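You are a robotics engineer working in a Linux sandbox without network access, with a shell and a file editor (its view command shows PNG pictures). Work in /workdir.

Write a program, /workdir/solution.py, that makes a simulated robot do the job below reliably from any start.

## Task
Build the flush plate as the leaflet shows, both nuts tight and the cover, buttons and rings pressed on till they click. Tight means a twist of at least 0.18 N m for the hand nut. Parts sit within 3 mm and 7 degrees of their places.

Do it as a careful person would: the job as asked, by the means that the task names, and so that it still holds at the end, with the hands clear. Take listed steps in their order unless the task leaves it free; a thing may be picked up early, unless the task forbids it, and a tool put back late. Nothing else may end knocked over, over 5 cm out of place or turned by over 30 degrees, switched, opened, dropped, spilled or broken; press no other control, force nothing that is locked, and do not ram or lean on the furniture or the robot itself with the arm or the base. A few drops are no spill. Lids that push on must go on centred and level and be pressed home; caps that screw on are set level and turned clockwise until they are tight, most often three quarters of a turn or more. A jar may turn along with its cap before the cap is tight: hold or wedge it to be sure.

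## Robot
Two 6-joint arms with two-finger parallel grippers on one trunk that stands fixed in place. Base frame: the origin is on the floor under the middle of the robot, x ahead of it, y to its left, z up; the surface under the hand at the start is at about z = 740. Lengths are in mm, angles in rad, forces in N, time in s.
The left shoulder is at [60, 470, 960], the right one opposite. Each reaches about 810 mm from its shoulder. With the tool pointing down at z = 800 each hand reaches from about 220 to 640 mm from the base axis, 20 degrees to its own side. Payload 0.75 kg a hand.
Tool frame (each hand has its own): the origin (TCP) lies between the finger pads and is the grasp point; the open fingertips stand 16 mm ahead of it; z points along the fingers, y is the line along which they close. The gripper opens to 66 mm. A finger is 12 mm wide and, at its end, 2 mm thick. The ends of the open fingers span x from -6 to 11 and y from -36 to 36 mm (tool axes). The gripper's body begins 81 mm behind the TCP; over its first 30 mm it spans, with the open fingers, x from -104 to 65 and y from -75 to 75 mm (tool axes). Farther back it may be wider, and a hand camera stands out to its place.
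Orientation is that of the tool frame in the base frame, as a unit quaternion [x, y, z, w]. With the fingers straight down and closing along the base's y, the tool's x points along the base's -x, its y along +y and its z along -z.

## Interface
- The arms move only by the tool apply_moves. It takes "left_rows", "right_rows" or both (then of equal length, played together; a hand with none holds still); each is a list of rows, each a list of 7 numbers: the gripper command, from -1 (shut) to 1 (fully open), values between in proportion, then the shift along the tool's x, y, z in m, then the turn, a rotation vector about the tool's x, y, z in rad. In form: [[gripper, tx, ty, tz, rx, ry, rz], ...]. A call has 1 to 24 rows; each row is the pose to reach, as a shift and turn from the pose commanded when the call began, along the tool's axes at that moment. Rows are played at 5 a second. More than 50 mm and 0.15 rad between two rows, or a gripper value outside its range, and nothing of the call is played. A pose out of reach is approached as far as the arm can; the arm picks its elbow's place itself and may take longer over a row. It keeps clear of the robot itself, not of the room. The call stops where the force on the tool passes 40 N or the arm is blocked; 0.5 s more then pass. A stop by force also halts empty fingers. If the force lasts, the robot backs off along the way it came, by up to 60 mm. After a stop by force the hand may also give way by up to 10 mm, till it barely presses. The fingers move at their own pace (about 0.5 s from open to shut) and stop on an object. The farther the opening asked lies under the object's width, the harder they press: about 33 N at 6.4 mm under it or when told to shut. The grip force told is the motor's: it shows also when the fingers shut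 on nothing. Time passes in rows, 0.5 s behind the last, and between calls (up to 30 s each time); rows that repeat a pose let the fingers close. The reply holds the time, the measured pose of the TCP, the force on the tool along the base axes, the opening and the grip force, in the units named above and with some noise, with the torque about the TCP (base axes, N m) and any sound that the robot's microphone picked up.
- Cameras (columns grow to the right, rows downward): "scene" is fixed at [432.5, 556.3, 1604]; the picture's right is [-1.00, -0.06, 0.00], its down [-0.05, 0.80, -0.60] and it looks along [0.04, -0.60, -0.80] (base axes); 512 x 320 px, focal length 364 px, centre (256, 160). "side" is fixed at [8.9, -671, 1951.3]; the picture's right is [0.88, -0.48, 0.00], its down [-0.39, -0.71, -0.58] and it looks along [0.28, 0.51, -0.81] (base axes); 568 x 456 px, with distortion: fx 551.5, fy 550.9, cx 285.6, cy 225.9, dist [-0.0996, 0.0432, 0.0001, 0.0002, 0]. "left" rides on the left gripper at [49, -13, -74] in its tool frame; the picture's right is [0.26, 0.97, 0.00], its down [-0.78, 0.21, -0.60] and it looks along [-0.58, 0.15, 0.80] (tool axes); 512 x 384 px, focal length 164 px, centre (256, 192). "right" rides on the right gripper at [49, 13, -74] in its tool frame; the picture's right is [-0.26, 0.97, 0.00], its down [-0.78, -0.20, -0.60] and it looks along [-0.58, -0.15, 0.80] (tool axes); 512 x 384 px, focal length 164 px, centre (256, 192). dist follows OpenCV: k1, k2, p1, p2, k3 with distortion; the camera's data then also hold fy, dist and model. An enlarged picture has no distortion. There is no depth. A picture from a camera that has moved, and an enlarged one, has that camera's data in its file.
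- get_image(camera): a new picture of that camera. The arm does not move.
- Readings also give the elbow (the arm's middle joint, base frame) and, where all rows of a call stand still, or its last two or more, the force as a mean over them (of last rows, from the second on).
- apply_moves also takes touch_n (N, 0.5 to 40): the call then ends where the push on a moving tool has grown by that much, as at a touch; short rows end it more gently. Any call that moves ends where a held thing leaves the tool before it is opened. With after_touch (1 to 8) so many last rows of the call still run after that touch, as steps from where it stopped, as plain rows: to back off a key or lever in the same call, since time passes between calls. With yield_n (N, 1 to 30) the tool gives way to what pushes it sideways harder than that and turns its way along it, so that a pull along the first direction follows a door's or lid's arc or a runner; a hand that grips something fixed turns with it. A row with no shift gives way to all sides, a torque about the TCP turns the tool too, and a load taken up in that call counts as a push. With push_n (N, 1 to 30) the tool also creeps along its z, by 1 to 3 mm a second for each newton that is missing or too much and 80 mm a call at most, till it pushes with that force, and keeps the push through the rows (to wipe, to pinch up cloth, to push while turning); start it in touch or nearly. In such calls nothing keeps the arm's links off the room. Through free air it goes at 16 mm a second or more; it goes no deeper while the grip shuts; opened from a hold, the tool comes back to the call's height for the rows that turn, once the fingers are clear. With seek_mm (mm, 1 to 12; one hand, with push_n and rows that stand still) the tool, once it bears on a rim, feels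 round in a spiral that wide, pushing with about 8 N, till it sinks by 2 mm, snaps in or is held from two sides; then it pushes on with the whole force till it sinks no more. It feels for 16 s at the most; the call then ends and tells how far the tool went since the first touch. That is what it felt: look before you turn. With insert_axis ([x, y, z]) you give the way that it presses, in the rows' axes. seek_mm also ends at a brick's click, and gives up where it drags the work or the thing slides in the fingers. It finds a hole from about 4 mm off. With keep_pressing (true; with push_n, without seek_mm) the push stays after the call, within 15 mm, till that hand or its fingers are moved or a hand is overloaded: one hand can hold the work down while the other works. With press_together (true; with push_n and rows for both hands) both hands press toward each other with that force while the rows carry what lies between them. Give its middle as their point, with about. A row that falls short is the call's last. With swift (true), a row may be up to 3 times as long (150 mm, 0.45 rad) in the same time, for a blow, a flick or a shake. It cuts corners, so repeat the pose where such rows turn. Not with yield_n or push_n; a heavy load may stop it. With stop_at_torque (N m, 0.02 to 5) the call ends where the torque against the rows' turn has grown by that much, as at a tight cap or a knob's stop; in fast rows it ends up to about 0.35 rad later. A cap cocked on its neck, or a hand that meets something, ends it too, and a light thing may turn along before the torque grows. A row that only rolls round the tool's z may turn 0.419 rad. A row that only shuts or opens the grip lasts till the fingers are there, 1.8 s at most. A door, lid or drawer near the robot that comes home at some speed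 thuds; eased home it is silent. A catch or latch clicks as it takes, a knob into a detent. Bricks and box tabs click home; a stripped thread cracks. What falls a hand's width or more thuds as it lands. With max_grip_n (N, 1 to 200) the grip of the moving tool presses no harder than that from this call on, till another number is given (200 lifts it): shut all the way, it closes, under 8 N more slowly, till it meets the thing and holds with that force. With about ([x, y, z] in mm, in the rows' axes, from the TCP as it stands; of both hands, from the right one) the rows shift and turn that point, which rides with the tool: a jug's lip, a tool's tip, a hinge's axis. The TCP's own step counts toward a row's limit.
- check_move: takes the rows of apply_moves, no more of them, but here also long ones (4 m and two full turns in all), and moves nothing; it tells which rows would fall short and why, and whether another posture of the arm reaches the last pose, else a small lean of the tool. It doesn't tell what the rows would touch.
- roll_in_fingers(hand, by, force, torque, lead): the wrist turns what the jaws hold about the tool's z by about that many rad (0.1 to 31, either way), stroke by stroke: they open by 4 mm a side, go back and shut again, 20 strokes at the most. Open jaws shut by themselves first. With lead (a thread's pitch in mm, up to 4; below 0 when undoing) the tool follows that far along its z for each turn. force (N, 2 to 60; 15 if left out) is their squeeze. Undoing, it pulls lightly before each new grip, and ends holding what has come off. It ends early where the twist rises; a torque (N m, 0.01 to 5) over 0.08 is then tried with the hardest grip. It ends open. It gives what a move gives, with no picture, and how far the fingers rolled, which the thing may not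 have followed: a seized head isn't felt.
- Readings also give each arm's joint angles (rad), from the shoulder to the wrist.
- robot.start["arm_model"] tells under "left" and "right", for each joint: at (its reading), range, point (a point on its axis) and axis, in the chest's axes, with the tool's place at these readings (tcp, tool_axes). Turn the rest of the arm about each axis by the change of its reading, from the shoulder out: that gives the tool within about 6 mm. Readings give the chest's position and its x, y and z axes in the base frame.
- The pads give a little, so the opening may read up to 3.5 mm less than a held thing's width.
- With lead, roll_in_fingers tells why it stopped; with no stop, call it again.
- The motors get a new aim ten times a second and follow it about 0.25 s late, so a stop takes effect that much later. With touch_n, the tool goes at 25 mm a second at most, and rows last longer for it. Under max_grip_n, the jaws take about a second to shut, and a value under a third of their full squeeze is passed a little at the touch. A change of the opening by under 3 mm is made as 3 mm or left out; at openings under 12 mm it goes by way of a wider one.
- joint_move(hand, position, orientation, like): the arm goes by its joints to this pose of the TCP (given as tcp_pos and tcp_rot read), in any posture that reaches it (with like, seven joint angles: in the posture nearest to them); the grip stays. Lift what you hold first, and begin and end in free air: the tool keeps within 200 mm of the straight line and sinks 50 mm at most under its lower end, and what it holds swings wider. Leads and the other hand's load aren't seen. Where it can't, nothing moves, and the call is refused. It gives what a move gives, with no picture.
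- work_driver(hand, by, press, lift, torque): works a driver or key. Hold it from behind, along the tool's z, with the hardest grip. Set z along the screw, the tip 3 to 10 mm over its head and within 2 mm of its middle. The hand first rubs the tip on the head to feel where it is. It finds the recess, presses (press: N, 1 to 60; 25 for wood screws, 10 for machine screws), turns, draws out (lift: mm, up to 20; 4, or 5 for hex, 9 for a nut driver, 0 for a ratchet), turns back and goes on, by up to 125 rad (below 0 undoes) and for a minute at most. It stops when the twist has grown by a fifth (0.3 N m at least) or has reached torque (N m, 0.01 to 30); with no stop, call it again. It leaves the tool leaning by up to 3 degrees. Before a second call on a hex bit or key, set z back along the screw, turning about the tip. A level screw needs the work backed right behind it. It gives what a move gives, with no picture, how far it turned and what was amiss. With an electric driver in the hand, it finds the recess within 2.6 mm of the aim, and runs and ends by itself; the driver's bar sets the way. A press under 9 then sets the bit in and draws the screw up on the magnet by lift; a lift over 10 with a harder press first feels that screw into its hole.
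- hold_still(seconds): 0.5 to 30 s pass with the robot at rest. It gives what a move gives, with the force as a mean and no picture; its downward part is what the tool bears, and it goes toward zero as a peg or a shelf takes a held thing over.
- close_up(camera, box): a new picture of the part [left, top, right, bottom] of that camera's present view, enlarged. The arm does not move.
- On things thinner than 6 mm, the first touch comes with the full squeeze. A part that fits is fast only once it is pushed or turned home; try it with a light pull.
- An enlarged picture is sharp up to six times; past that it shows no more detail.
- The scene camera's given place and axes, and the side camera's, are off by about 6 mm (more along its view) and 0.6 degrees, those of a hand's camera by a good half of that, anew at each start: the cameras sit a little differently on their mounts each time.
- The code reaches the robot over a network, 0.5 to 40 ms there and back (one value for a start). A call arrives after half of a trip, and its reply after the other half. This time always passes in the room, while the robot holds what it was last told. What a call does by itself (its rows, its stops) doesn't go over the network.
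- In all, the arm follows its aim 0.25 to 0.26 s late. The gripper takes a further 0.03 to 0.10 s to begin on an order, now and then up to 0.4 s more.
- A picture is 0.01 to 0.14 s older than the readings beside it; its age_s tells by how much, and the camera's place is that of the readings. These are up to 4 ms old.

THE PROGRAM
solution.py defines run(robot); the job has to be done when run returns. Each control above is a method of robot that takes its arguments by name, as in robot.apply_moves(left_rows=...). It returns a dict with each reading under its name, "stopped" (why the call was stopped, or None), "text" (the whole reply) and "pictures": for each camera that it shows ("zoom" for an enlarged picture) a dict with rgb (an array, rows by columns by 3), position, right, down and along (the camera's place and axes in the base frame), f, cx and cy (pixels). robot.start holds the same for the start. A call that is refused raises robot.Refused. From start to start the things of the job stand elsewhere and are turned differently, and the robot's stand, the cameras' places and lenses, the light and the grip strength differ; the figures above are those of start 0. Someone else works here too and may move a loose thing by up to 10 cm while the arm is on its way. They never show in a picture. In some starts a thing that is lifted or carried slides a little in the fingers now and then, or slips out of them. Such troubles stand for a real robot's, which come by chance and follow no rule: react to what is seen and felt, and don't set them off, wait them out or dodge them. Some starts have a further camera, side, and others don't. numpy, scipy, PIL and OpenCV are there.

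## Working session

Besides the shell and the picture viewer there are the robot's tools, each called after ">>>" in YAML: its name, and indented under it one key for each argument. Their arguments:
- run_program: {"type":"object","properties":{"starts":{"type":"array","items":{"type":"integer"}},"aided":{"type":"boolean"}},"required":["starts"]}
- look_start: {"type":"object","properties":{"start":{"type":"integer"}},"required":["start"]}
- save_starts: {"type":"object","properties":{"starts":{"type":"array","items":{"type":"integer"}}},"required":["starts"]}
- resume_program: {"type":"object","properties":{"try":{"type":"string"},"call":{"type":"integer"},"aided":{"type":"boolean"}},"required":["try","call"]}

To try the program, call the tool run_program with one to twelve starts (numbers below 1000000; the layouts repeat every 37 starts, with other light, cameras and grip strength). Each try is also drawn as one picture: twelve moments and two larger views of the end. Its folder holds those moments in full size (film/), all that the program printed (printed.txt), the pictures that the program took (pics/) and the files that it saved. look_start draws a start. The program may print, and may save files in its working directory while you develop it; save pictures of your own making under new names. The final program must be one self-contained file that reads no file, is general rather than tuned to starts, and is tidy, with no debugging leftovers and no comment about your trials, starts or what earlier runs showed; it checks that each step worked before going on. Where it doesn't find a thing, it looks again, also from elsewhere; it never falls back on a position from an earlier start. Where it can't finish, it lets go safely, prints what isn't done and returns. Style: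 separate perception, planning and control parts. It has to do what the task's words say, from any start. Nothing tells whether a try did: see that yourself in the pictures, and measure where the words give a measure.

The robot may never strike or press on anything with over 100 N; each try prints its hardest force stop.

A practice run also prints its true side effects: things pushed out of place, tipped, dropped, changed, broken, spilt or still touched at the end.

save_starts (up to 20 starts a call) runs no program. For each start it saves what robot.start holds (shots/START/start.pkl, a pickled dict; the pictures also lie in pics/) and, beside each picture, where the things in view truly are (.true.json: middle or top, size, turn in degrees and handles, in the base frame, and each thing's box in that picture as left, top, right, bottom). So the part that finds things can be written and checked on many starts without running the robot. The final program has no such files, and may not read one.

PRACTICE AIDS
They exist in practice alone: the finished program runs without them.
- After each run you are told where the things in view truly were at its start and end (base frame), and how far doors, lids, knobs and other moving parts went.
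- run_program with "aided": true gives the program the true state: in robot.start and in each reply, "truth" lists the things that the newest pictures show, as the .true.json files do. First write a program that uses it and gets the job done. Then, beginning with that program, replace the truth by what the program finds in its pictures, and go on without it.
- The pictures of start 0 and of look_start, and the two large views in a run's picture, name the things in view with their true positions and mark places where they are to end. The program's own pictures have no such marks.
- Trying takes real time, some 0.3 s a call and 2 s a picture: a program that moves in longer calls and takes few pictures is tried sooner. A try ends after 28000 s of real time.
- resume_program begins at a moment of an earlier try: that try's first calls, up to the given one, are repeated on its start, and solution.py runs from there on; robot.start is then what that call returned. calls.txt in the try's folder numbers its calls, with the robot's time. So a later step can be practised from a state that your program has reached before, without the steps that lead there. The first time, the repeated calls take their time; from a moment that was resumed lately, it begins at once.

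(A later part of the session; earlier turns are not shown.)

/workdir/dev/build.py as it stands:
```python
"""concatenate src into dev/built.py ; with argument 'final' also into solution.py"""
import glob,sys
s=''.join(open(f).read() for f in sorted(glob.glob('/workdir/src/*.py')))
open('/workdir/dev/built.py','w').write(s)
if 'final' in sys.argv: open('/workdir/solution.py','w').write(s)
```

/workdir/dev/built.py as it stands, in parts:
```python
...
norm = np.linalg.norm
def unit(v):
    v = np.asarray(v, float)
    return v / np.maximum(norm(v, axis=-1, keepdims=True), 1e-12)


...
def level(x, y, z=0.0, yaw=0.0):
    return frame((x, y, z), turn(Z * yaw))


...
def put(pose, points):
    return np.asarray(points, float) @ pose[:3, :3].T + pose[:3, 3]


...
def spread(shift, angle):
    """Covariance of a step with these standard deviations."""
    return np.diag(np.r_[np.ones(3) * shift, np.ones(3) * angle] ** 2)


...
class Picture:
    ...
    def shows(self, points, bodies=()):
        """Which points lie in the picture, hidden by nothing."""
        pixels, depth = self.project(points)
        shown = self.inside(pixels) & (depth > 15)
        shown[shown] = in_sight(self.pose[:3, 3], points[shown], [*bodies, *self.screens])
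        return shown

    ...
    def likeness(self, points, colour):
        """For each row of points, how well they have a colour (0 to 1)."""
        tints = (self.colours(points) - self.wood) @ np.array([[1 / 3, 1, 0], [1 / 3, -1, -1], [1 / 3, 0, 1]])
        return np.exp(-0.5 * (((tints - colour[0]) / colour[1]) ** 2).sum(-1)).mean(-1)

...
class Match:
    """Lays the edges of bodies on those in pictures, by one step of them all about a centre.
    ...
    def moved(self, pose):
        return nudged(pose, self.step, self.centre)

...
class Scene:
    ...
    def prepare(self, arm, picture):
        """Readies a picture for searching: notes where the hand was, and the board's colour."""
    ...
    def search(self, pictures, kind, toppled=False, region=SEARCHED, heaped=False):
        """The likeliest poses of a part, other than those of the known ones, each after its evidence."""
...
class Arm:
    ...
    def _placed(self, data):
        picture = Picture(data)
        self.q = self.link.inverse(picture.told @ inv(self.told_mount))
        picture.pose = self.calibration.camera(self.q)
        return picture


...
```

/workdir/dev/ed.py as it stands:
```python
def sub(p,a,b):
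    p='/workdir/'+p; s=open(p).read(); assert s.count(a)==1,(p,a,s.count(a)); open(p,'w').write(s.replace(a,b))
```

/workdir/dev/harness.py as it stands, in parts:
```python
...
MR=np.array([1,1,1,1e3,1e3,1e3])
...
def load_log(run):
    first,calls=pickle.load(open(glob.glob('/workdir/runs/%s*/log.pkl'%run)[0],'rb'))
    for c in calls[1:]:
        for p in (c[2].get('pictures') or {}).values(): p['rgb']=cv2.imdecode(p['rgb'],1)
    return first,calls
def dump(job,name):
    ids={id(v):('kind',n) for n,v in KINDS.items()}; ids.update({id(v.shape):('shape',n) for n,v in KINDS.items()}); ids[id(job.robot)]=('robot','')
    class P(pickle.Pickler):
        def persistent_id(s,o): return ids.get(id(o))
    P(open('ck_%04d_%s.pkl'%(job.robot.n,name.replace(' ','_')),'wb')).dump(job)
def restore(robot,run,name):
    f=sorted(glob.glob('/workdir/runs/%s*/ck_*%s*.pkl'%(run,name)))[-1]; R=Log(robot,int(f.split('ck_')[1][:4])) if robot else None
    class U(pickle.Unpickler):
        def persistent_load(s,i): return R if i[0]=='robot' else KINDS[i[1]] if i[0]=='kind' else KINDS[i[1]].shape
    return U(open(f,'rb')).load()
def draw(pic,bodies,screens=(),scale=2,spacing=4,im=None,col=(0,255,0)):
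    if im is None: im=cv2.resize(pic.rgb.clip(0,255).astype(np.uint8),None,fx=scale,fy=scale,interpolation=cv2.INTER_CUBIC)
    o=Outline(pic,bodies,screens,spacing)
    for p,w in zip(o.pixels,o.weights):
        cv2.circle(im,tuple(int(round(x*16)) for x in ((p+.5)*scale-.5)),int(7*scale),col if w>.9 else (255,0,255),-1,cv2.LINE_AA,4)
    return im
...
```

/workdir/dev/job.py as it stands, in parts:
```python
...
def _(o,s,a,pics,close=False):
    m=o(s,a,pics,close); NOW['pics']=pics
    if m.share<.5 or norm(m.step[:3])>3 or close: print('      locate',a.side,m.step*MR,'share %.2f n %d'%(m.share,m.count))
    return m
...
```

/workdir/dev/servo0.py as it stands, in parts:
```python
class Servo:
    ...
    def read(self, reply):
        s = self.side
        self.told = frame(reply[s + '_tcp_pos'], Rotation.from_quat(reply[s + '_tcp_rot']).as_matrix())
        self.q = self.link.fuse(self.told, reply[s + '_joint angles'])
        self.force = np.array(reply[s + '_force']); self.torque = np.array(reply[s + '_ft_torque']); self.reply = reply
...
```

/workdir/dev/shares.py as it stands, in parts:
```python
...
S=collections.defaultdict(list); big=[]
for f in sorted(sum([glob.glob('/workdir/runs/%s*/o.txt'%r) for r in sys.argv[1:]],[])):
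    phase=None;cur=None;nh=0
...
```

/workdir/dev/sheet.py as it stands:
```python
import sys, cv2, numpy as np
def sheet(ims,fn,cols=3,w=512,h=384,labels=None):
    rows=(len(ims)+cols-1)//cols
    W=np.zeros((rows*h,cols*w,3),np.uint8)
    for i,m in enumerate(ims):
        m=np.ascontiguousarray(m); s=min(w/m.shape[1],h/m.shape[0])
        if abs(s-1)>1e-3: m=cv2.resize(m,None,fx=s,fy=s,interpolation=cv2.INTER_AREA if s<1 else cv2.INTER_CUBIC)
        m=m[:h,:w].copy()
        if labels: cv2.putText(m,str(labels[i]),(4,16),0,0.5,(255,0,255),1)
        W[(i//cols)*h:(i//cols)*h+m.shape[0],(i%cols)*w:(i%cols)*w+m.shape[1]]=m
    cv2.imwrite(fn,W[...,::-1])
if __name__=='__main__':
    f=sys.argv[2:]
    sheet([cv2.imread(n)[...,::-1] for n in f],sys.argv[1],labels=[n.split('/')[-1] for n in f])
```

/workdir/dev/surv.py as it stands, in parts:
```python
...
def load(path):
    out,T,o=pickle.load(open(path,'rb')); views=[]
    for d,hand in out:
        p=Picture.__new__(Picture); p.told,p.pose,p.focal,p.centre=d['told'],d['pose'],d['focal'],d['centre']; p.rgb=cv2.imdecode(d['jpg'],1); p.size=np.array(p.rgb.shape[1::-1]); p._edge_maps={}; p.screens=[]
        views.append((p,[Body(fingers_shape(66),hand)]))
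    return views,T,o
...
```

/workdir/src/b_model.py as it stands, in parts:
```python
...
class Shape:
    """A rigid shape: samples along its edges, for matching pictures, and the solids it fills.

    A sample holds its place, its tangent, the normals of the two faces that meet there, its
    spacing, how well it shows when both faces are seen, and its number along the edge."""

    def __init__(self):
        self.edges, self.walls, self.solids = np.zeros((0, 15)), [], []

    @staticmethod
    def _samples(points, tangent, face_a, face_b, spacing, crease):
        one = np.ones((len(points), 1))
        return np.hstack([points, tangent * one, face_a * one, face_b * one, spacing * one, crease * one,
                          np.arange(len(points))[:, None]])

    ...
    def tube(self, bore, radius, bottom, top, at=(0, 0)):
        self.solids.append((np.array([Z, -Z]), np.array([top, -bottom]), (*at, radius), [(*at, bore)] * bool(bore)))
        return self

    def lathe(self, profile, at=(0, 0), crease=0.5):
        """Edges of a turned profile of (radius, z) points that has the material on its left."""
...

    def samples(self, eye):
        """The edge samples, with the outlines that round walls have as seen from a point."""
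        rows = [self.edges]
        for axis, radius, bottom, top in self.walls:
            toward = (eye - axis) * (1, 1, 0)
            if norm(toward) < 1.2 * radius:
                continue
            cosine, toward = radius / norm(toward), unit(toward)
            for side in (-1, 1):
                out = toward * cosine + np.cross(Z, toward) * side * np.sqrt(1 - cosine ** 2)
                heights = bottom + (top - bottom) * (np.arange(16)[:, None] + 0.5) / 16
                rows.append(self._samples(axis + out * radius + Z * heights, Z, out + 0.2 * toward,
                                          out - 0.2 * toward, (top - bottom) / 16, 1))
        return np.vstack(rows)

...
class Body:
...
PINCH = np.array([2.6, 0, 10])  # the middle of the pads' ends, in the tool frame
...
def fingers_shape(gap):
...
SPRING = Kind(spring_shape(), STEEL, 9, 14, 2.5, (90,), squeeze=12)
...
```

```bash
cd /workdir && awk '/FIT near/{f=1} /TIGHTEN near/{f=0} f' runs/038_start23/o.txt | cut -c1-165 | head -70;  awk '/FIT large trim/{f=1} /FIT small trim/{f=0} f' runs/038_start23/o.txt | cut -c1-165 | tail -24
```

```text
[217] FIT near hand nut cpu 79 03:43:50 clock 357.6
[217] TAKE near hand nut left tilt 5 w 27.2 cost 0.0 from [-122.91  220.84    1.2 ] to [-42.   0.  26.]
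   LOSE near hand nut
[220]   part near hand nut [ 5.93  3.54  0.09  0.    0.02 -0.  ] share 0.09 n 422 None
Trying again: the near hand nut is not where it was expected.
[220] SURVEY 0
    search NUT  2.5s 0.29 [-138  333   -9] t0 | 0.13 [-121 -354   -9] t0 | 0.11 [ 32 -28   8] t0
    search NUT  2.0s 0.29 [-138  333   -9] t0 | 0.13 [-121 -354   -9] t0 | 0.11 [ 32 -28   8] t0
    search NUT toppled 31.0s 0.68 [-136  322   -1] t62 | 0.54 [-154  184    6] t92 | 0.50 [-154  223    5] t91
[269] CLOSER [-137.55  329.84    2.84] 48.6
    search NUT  0.2s 0.27 [-139  332   -8] t0
    search NUT toppled 1.5s 0.67 [-137  322    0] t63 | 0.66 [-137  322    0] t63 | 0.29 [-141  327   -4] t31
[279] TAKE near hand nut left tilt 25 w 27.2 cost 0.8 from [-137.45  322.26    0.24] to [-42.   0.  26.]
[282]   part near hand nut [ 0.06 -0.2  -0.23  2.54  5.27 -3.3 ] share 0.67 n 287 [-137.44  322.06   -0.02]
     truth near hand nut [-139.  329.    4.] yaw -155.0 tilt 63 [-17.  24.]
[286]     up 3 h 6.0 [-0.29 -0.35  0.   -6.19 -9.39  3.18]
[291]     low 5 h 1.0 [-1.78  0.25  0.    3.14 -2.44 -4.12] Fz 5.3
[295]   held [ -8.1    0.14  -5.59   1.08 497.01  -1.75] share 0.79 n 347 at [-142.41  319.29   33.06] axis [-311.99  949.66] gap 26.5
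Trying again: the place for the near hand nut is out of reach as it is held.
[299]   held [-0.23  0.1   0.28 -8.87 -2.42 11.33] share 0.89 n 356 at [-127.99  240.04   50.89] axis [5.03 2.65] gap 25.9
[303]     up 3 h 3.1 [  0.17  -0.33   0.   -10.5  -12.05   1.22]
[307]     low 4 h -0.4 [-0.75  1.58  0.   -9.09 -8.8  -1.84] Fz 7.9
[312]   part near hand nut [ 1.11 -0.33  0.15 -0.59  0.1  -0.  ] share 0.60 n 388 [-124.27  239.49    0.15]
     truth near hand nut [-125.  240.    8.] yaw -143.0 tilt 0 [ 0. 17.]
[312] TAKE near hand nut left tilt 5 w 27.2 cost 0.0 from [-124.27  239.49    0.15] to [-42.   0.  26.]
[316]   part near hand nut [-0.35  0.73  0.22 -0.11  0.17 -0.  ] share 0.75 n 422 [-124.63  240.22    0.37]
     truth near hand nut [-125.  240.    8.] yaw -143.0 tilt 0 [ 0. 17.]
[318]     up 1 h 1.9 [ 1.02 -0.52  0.    2.44 -6.63 -1.72]
[321]     low 3 h 1.0 [-0.26  0.36  0.    1.23 -6.84  2.48] Fz 3.1
[325]   held [-0.91  0.11 -0.65 -1.58 -4.87  0.24] share 0.80 n 419 at [-127.23  230.69   31.09] axis [-20.4   29.25] gap 26.7
[328]   held [ 0.04  0.01 -0.05  0.14  0.29 -0.01] share 0.87 n 419 at [-44.11  -1.    61.29] axis [10.79 -0.77] gap 26.7
[330]     up 1 h 4.7 [ 0.6   0.66  0.   -3.36 -9.    2.16]
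      locate left [-0.12 -0.3   0.14 -3.1  -0.47  2.19] share 0.66 n 1565
[333]   held [ 0.01 -0.01 -0.01 -0.28  0.77  0.02] share 0.85 n 419 at [-41.29  -0.39  38.52] axis [4.85 0.96] gap 26.7
[333]     up 0 h 4.4 [ 0.1  -0.73  0.   -5.45 -9.48  0.  ]
[335]     low 2 h 0.5 [ 1.14  0.83  0.   -8.66 -9.52  3.51] Fz 6.0
[340]   part near hand nut [-0.36  0.22  0.38 -0.09  1.1  -0.  ] share 0.76 n 419 [-42.37   0.22  24.38]
     truth near hand nut [-43.   1.  32.] yaw -157.0 tilt 0 [24. 41.]
     truth large trim ring [ 29. 177.   5.] yaw 83.0 tilt 0 [ 0. 11.]
[722]     up 1 h 2.2 [ 0.86  0.9   0.   -1.29  0.09  5.07]
[725]     low 3 h 0.8 [-1.02  0.89  0.   -3.2  -7.65 -5.36] Fz 3.3
[729]   held [ -2.46   0.13  -0.35  -6.73 -10.17   0.88] share 0.87 n 843 at [ 24.3  180.25  30.57] axis [-13.96   9.55] gap 57.8
[732]   held [-0.04  0.01  0.08 -0.98 -1.34  0.08] share 0.86 n 866 at [-6.01 45.8  84.01] axis [-0.35  3.28] gap 57.8
[734]     up 1 h 9.0 [  0.08  -0.32   0.   -10.47  -9.86  -1.37]
      locate left [-0.1  -0.19 -0.02  0.37 -2.14  0.06] share 0.76 n 897
[737]   held [ 0.04 -0.01 -0.02  0.12  1.55 -0.02] share 0.87 n 866 at [ 1.4  41.53 64.85] axis [1.75 0.88] gap 57.8
[742]     up 5 h 0.9 [-0.89  0.77  0.   -0.64  1.73 -1.61]
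[746]     low 4 h 0.8 [ 1.45  0.17  0.   -2.51  1.57 -0.46] Fz 6.1
[751]   part large trim ring [-1.5   0.87  1.94 59.84 85.59  0.  ] share 0.87 n 744 [-1.97 43.19 43.97]
     truth large trim ring [ 1. 41. 50.] yaw 89.0 tilt 6 [40. 59.]
[751] PRESS large trim ring
      locate left [-0.18  0.11 -0.08 -2.52 -0.66 -0.57] share 0.64 n 581
[757]     up 2 h 5.0 [  0.65  -0.29   0.   -10.43 -11.62   1.7 ]
[769]   part large trim ring [ -0.05  -0.02  -0.12 -21.81  -2.21   3.92] share 0.86 n 880 [-2.01 43.05 43.85]
     truth large trim ring [ 0. 41. 50.] yaw 90.0 tilt 5 [41. 59.]
Trying again: the large trim ring did not click home.
[769] PRESS large trim ring
      locate left [-0.05  0.03  0.06  0.42  0.51 -0.04] share 0.63 n 583
[778]     up 5 h 2.9 [-1.01 -1.09  0.   -8.53 -4.35 -3.34]
   HEARD 'snap'
[787]   part large trim ring [  1.86  -1.12  -2.35  -7.76 -25.25  -0.6 ] share 0.67 n 849 [-0.02 41.89 41.49]
     truth large trim ring [ 2. 40. 47.] yaw 88.0 tilt 0 [41. 52.]
```

```bash
cd /workdir && grep "search NUT\|CLOSER\|TAKE.*nut" runs/038_start23/o.txt | head -12 | cut -c1-165; grep -A7 "stroke 1.08\|stroke 0.68" runs/038_start4/o.txt | grep "stroke\|truth" | head -16 | cut -c1-100
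```

```text
    search NUT  1.7s 0.65 [-121  221    0] t0
    search NUT  1.8s 0.28 [-138  333   -9] t0 | 0.12 [-121 -354   -9] t0 | 0.05 [-5 39  7] t0
    search NUT  2.0s 0.28 [-138  333   -9] t0 | 0.12 [-121 -354   -9] t0 | 0.05 [-5 39  7] t0
    search NUT toppled 31.6s 0.53 [-177 -272    5] t87 | 0.40 [-178 -256    6] t92 | 0.38 [-154  225    5] t91
[49] CLOSER [-168.9  -272.76    5.2 ] 48.6
    search NUT  0.2s 0.12 [-176 -255   -9] t0
    search NUT toppled 1.1s 0.29 [-155 -274    3] t93 | 0.28 [-178 -266    5] t82 | 0.28 [-155 -259    3] t92
[58] CLOSER [-162.66  224.75    4.85] 48.6
    search NUT  0.3s 0.15 [-122  221    1] t0 | 0.05 [-158  255    1] t0
    search NUT toppled 1.3s 0.72 [-123  221    1] t2 | 0.36 [-155  235    3] t90 | 0.32 [-178  237    6] t86
[101] TAKE far hand nut left tilt 15 w 27.2 cost 0.4 from [-121.44  221.19    0.07] to [42.  0. 26.]
[217] TAKE near hand nut left tilt 5 w 27.2 cost 0.0 from [-122.91  220.84    1.2 ] to [-42.   0.  26.]
[189]     stroke 1.08 True gap 26.5 Tz -0.28 Fz 4.1 back 2.2
     truth far hand nut [42.  0. 26.] yaw 127.0 tilt 0 [18. 35.]
[193]     stroke 0.68 True gap 26.5 Tz -0.08 Fz -0.4 back 1.8
     truth far hand nut [42.  0. 26.] yaw 124.0 tilt 0 [18. 35.]
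[197]     stroke 0.68 True gap 26.5 Tz -0.16 Fz 1.0 back 1.4
     truth far hand nut [42.  0. 26.] yaw 124.0 tilt 0 [18. 35.]
[201]     stroke 0.68 True gap 26.6 Tz -0.15 Fz 0.8 back 0.8
     truth far hand nut [42.  0. 26.] yaw 123.0 tilt 0 [18. 35.]
[205]     stroke 0.68 True gap 26.6 Tz -0.05 Fz 1.0 back 2.8
     truth far hand nut [42.  0. 26.] yaw 122.0 tilt 0 [18. 35.]
[209]     stroke 0.68 True gap 26.5 Tz -0.12 Fz 1.0 back 0.7
     truth far hand nut [42.  0. 26.] yaw 122.0 tilt 0 [18. 35.]
[213]     stroke 0.27 True gap 26.5 Tz -0.24 Fz 0.0 back 0.4
```

```bash
cd /workdir/dev && python - <<'E'
from ed import sub
b='src/b_model.py'
sub(b,"self.edges, self.walls, self.solids = np.zeros((0, 15)), [], []","self.edges, self.walls, self.wires, self.solids = np.zeros((0, 15)), [], [], []")
sub(b,'''    def samples(self, eye):
        """The edge samples, with the outlines that round walls have as seen from a point."""
        rows = [self.edges]
''','''    def coil(self, radius, gauge, bottom, pitch):
        """One turn of a wire that winds upward."""
        angle = (np.arange(64) + 0.5) * np.pi / 32
        out = np.c_[np.cos(angle), np.sin(angle), 0 * angle]
        self.wires.append((out * radius + np.outer(bottom + pitch * angle / (2 * np.pi), Z), np.cross(Z, out), gauge))
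        return self

    def samples(self, eye):
        """The edge samples, with the outlines that wires and round walls have as seen from a point."""
        rows = [self.edges]
        for points, tangents, gauge in self.wires:
            toward = unit(eye - points)
            for side in (-1, 1):
                rows.append(self._samples(points + unit(np.cross(tangents, toward)) * side * gauge / 2, tangents,
                                          toward, -toward, norm(points[1] - points[0]), 1))
''')
E
python build.py; cat > t13.py <<'E'
from harness import *
# spring pictures: (run, call of checkpoint, n)
def get(run,ck,upto):
    first,calls=load_log(run); s=restore(None,run,ck); n0=int(sorted(glob.glob('/workdir/runs/%s*/ck_*%s*'%(run,ck)))[-1].split('ck_')[1][:4])
    L=open(glob.glob('/workdir/runs/%s*/o.txt'%run)[0]).read().split('\n')
    i=[k for k,l in enumerate(L) if l.startswith('[%d] TAKE'%n0)][0]; side='left' if ' left ' in L[i] else 'right'
    l=[l for l in L[i:] if '  part' in l][0]; n=int(l[1:l.index(']')]); xyz=np.array(l[l.rindex('[')+1:-1].split(),float)
    a=s.arms[side=='right']; pics=[a._placed(list(calls[k][2]['pictures'].values())[0]) for k in (n-1,n)]
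    return pics[1],xyz
import re
D=[get(r,c,0) for r in ('038_start4','038_start15','038_start1/','038_start12','038_start20','038_start23') for c in ('spring_on_the_red','spring_on_the_blue') if not r.endswith('/')]
pickle.dump(D,open('/tmp/springs.pkl','wb'))
E
python t13.py; cat > t14.py <<'E'
from harness import *
D=pickle.load(open('/tmp/springs.pkl','rb'))
def mk(R,g,z0,pitch,n=5,hand=1,turns=(0,4)):
    s=Shape()
    for k in turns: s.coil(R,g,z0+k*pitch,pitch)
    if hand<0: s.wires=[(p*(1,-1,1),t*(1,-1,1),g) for p,t,g in s.wires]
    s.walls=[(np.zeros(3),R+g/2-.15,1.5,12.5)]
    return s.tube(R-g/2,R+g/2,0.6,13.4)
def fit(sh,pic,xyz,cov=spread((2,2,.7),(.002,.002,0)),N=8):
    ms=[(Match([pic],[Body(sh,level(*xyz,y))],cov,xyz+Z*7),y) for y in np.arange(N)*2*np.pi/N]
    m,y=max(ms,key=lambda m:m[0].share); return m,m.moved(level(*xyz,y))
if __name__=='__main__':
  for args in [(8.2,1.5,.75,2.5,5,1),(8.2,1.5,.75,2.5,5,-1)]:
    sh=mk(*args); R=[fit(sh,p,x) for p,x in D]; print(args,np.array([m.share for m,_ in R]),np.mean([m.share for m,_ in R]))
    if args[-1]==1: sheet([draw(p,[Body(sh,P)],scale=2,spacing=6) for (p,x),(m,P) in list(zip(D,R))[:4]],'/tmp/a.jpg',cols=2,w=768,h=576)
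E
python t14.py
```

```text
(8.2, 1.5, 0.75, 2.5, 5, 1) [0.69 0.72 0.72 0.76 0.76 0.81 0.73 0.7  0.77 0.78] 0.7432954700863847
(8.2, 1.5, 0.75, 2.5, 5, -1) [0.66 0.73 0.79 0.77 0.78 0.83 0.73 0.76 0.74 0.8 ] 0.758898119810832
```

View /tmp/a.jpg

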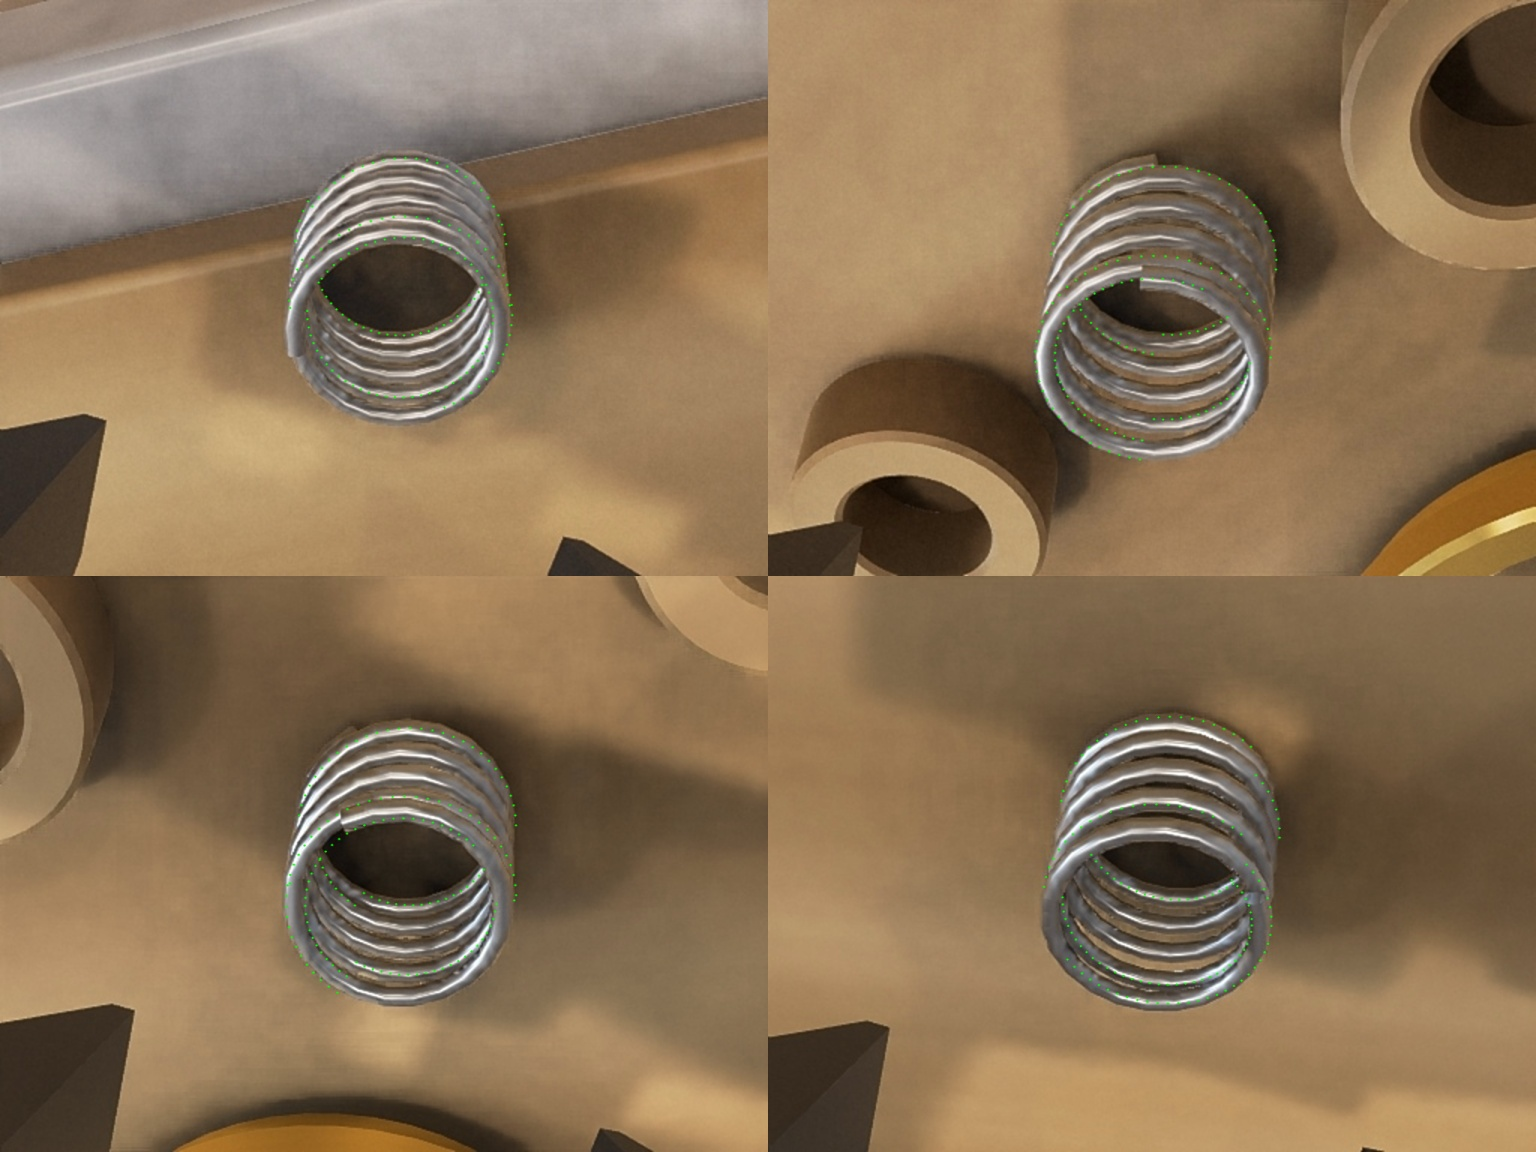

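```bash
cd /workdir/dev && cat > t15.py <<'E'
from t14 import *
import itertools
res=[]
for R,g,z0,H in itertools.product((8.0,8.2),(1.4,1.6,1.8),(0,),(13,13.5,14,14.5)):
    sh=mk(R,g,7-H/2,H/5); Rr=[fit(sh,p,x) for p,x in D[:6]]; res.append((np.mean([m.share for m,_ in Rr]),R,g,H,np.mean([P[2,3] for _,P in Rr])))
for r in sorted(res)[::-1][:8]: print(np.round(r,2))
_,R,g,H,_=max(res); sh=mk(R,g,7-H/2,H/5); Rr=[fit(sh,p,x,N=12) for p,x in D[:4]]
sheet([draw(p,[Body(sh,P)],scale=2,spacing=6)[150:650,200:850] for (p,x),(m,P) in zip(D,Rr)],'/tmp/a.jpg',cols=2,w=650,h=500)
E
time python t15.py
```

```text
[ 0.74  8.    1.4  13.   -0.8 ]
[ 0.74  8.2   1.6  13.   -0.86]
[ 0.74  8.2   1.6  14.   -0.67]
[ 0.74  8.    1.6  13.   -0.57]
[ 0.73  8.2   1.4  13.   -0.72]
[ 0.73  8.2   1.8  14.   -0.39]
[ 0.72  8.2   1.6  14.5  -0.75]
[ 0.72  8.    1.6  13.5  -0.49]
real	0m38.403s
user	1m15.112s
sys	0m0.107s
```

View /tmp/a.jpg

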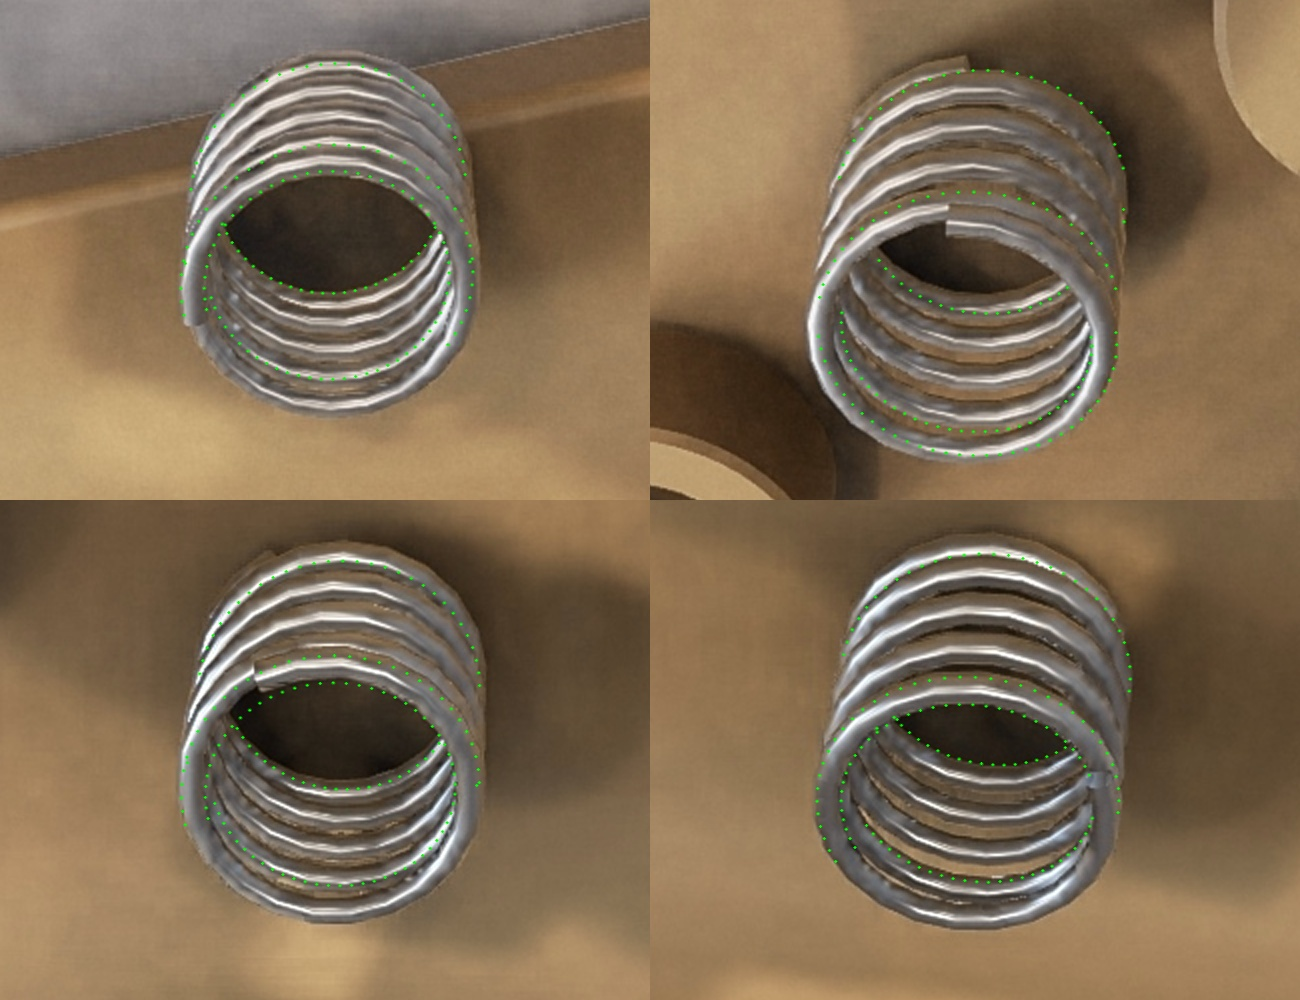

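```bash
cd /workdir/dev && python - <<'E'
from ed import sub
import re
b='/workdir/src/b_model.py'; s=open(b).read()
s=s.replace("self.edges, self.walls, self.wires, self.solids = np.zeros((0, 15)), [], [], []","self.edges, self.walls, self.solids = np.zeros((0, 15)), [], []")
i=s.index("    def coil("); j=s.index("        for axis, radius, bottom, top in self.walls:")
s=s[:i]+'''    def samples(self, eye):
        """The edge samples, with the outlines that round walls have as seen from a point."""
        rows = [self.edges]
'''+s[j:]
open(b,'w').write(s)
E
python build.py; cat > t13.py <<'E'
from harness import *
import re
def ck(run,name):
    return restore(None,run,name),int(sorted(glob.glob('/workdir/runs/%s*/ck_*%s*'%(run,name)))[-1].split('ck_')[1][:4])
H=[];P=[]
for run in [d.split('/')[-1] for d in sorted(glob.glob('/workdir/runs/03[5-8]_*'))]:
    if run=='038_start1': run+='/../038_start1/.'
    try: first,calls=load_log(run)
    except Exception as e: continue
    L=open(glob.glob('/workdir/runs/%s*/o.txt'%run)[0]).read().split('\n')
    for name,nxt in (('spring_on_the_red','spring_on_the_blue'),('spring_on_the_blue','fit_cover')):
        try: s,n0=ck(run,name); s2,n1=ck(run,nxt)
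        except Exception as e: continue
        i=[k for k,l in enumerate(L) if l.startswith('[%d] TAKE'%n0)][0]; side=' right ' in L[i]
        l=[l for l in L[i:] if '  held' in l][0]; n=int(l[1:l.index(']')]); xyz=np.array(re.search(r'at \[(.*?)\]',l)[1].split(),float)
        a=s2.arms[side]; pic=a._placed(calls[n][2]['pictures']['zoom']); pic.screens=[Body(fingers_shape(17.6),a.pose)]; H.append((pic,xyz,a.pose))
        cam=[k for k in calls[n1-1][2]['pictures']][0]; a=s2.arms[cam=='right']
        wide=a._placed(calls[n1-1][2]['pictures'][cam]); a.gap=28; s2.scene.prepare(a,wide); pic=s2.scene.prepare(a,a._placed(calls[n1][2]['pictures']['zoom']))
        part=[p for p in s2.scene.parts if p.name.replace(' ','_').startswith(name)][0]
        P.append((run,name,pic,part.seat,[Body(b.shape,b.pose) for b in s2.scene.things(part)]))
pickle.dump((H,P),open('/tmp/springs.pkl','wb')); print(len(H),len(P))
E
python t13.py; cat > t14.py <<'E'
from harness import *
H,P=pickle.load(open('/tmp/springs.pkl','rb'))
def mk(ri,ro,z0,z1):
    return Shape().lathe([(ri, 7), (ri, z0), (ro, z0), (ro, z1), (ri, z1), (ri, 7)], crease=0).tube(ri,ro,z0,z1)
for args in [(7.6,8.8,.6,13.4),(7.6,8.8,0,14),(7.5,8.9,0,14),(7.5,8.9,-.4,14.4),(7.4,9,-.3,14.3),(7.4,9,0,14),(7.6,8.8,-.5,14.5),(7.6,8.8,-.8,14.8)]:
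    sh=mk(*args); R=[]
    for pic,xyz,T in H:
        A=np.kron(np.eye(2),T[:3,:3]); m=Match([pic],[Body(sh,level(*xyz))],A@spread((1.5,.4,1.5),(.012,.045,.012))@A.T,put(T,PINCH)); R.append(np.r_[(A.T@m.step*MR)[[0,2,4]],m.share])
    R=np.array(R); print(args,R.mean(0),R.std(0))
for run,name,pic,seat,things in P:
    m=Match([pic],[Body(SPRING.shape,seat)],spread((.7,.7,.5),(.002,.002,0)),put(seat,SPRING.middle),things)
    core=put(m.moved(seat),SPRING.core); sh=pic.shows(core,things)
    print(run[:12],name[-4:],'share %.2f'%m.share,m.step[:3],'colour %.2f'%pic.likeness(core[None,sh],SPRING.colour)[0],sh.sum())
E
python t14.py
```

```text
29 29
(7.6, 8.8, 0.6, 13.4) [  0.41   0.23 -52.6    0.74] [ 0.36  0.5  32.33  0.07]
(7.6, 8.8, 0, 14) [ -0.35   1.86 -67.74   0.7 ] [ 0.75  0.79 58.4   0.06]
(7.5, 8.9, 0, 14) [ -0.42   2.09 -72.9    0.69] [ 0.84  0.85 64.21  0.07]
(7.5, 8.9, -0.4, 14.4) [ -0.19   2.08 -79.33   0.62] [ 1.01  1.04 76.17  0.08]
(7.4, 9, -0.3, 14.3) [ -0.41   2.52 -82.68   0.63] [ 1.1   1.   78.28  0.09]
(7.4, 9, 0, 14) [ -0.57   2.5  -81.22   0.68] [ 0.85  0.85 69.19  0.07]
(7.6, 8.8, -0.5, 14.5) [  0.11   1.71 -79.97   0.62] [ 1.17  1.21 64.29  0.08]
(7.6, 8.8, -0.8, 14.8) [  0.33   1.88 -81.87   0.58] [ 1.33  1.33 67.47  0.07]
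035_start0 _red share 0.66 [ 0.68 -0.61  0.17] colour 0.53 18
035_start0 blue share 0.66 [-0.1   0.5  -0.05] colour 0.34 19
036_start19 _red share 0.79 [-0.43 -0.02 -0.08] colour 0.61 17
036_start19 blue share 0.75 [-0.11  0.15 -0.01] colour 0.43 17
036_start5 _red share 0.68 [0.32 0.65 0.  ] colour 0.44 17
036_start5 blue share 0.73 [-0.5   0.35 -0.02] colour 0.40 18
036_start7 _red share 0.73 [-0.6  -0.74  0.08] colour 0.33 17
036_start8 _red share 0.67 [1.73 1.02 0.11] colour 0.53 18
036_start8 blue share 0.70 [-0.16  0.36 -0.27] colour 0.55 17
037_start13 _red share 0.79 [-1.06  0.85 -0.13] colour 0.63 17
037_start13 blue share 0.70 [-0.76  0.08 -0.09] colour 0.59 18
037_start14 _red share 0.79 [-0.59 -0.32 -0.42] colour 0.59 18
037_start14 blue share 0.53 [-0.74  1.22 -0.82] colour 0.47 18
037_start16 _red share 0.61 [0.39 1.09 0.61] colour 0.53 24
037_start16 blue share 0.71 [0.56 0.34 0.07] colour 0.49 22
038_start12 _red share 0.64 [-0.25 -0.3  -0.3 ] colour 0.44 18
038_start12 blue share 0.67 [-0.27 -0.37 -0.21] colour 0.57 18
038_start15 _red share 0.51 [ 0.7   1.27 -0.09] colour 0.29 17
038_start15 blue share 0.70 [-0.15  0.15 -0.18] colour 0.48 18
038_start19 _red share 0.76 [-1.08  0.65  0.02] colour 0.57 17
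038_start19 blue share 0.73 [ 0.48 -0.09 -0.06] colour 0.46 18
038_start20 _red share 0.66 [ 0.79 -0.85  0.63] colour 0.49 18
038_start20 blue share 0.78 [-0.19  0.1   0.03] colour 0.45 23
038_start23 _red share 0.73 [-0.51  0.12 -0.12] colour 0.57 17
038_start23 blue share 0.75 [ 0.76 -0.43  0.31] colour 0.56 17
038_start4 _red share 0.41 [-1.47  0.68 -0.3 ] colour 0.02 17
038_start4 blue share 0.66 [-0.27  0.57 -0.02] colour 0.38 18
038_start7 _red share 0.71 [-0.25  0.19  0.07] colour 0.30 18
038_start7 blue share 0.74 [1.09 0.67 0.33] colour 0.31 20
```

```bash
cd /workdir && ls . src dev runs | head -150 && wc -l src/*.py && cat solution.py
```

```text
.:
dev
pics
runs
shots
solution.py
src
start0

dev:
__pycache__
build.py
built.py
devlib.py
ed.py
exp.py
exp1.py
exp2.py
fing.py
fitb.py
fitp.py
geo.py
harness.py
job.py
load.py
offline.py
replay.py
servo0.py
shares.py
sheet.py
summ.py
surv.py
t1.py
t10.py
t11.py
t12.py
t13.py
t14.py
t15.py
t2.py
t3.py
t4.py
t5.py
t6.py
t7.py
t8.py
t9.py
vis.py

runs:
002_start0
003_start10
004_start2
005_start0
005_start6
006_start2
007_start0
007_start5
008_start5
010_start10
010_start6
011_start10
012_start10
013_start6
014_start6
015_start6
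016_start6
017_start6
018_start6
019_start6
020_start6
021_start6
022_start6
023_start6
024_start6
025_start6
026_start6
027_start6
028_start6
029_start6
030_start6
031_start14
032_start14
033_start20
033_start8
034_start16
034_start19
034_start20
034_start5
034_start7
034_start8
035_start0
036_start19
036_start5
036_start7
036_start8
037_start12
037_start13
037_start14
037_start15
037_start16
037_start19
037_start20
037_start23
037_start4
037_start7
038_start1
038_start12
038_start15
038_start19
038_start20
038_start23
038_start4
038_start7

src:
a_math.py
b_model.py
c_kin.py
d_see.py
d_tell.py
e_plan.py
f_arm.py
h_job.py
  107 src/a_math.py
  398 src/b_model.py
   67 src/c_kin.py
  320 src/d_see.py
  153 src/d_tell.py
  231 src/e_plan.py
  176 src/f_arm.py
  414 src/h_job.py
 1866 total
import sys; sys.path.insert(0,'/workdir/dev')
from job import *
def run(robot): go(robot)
```

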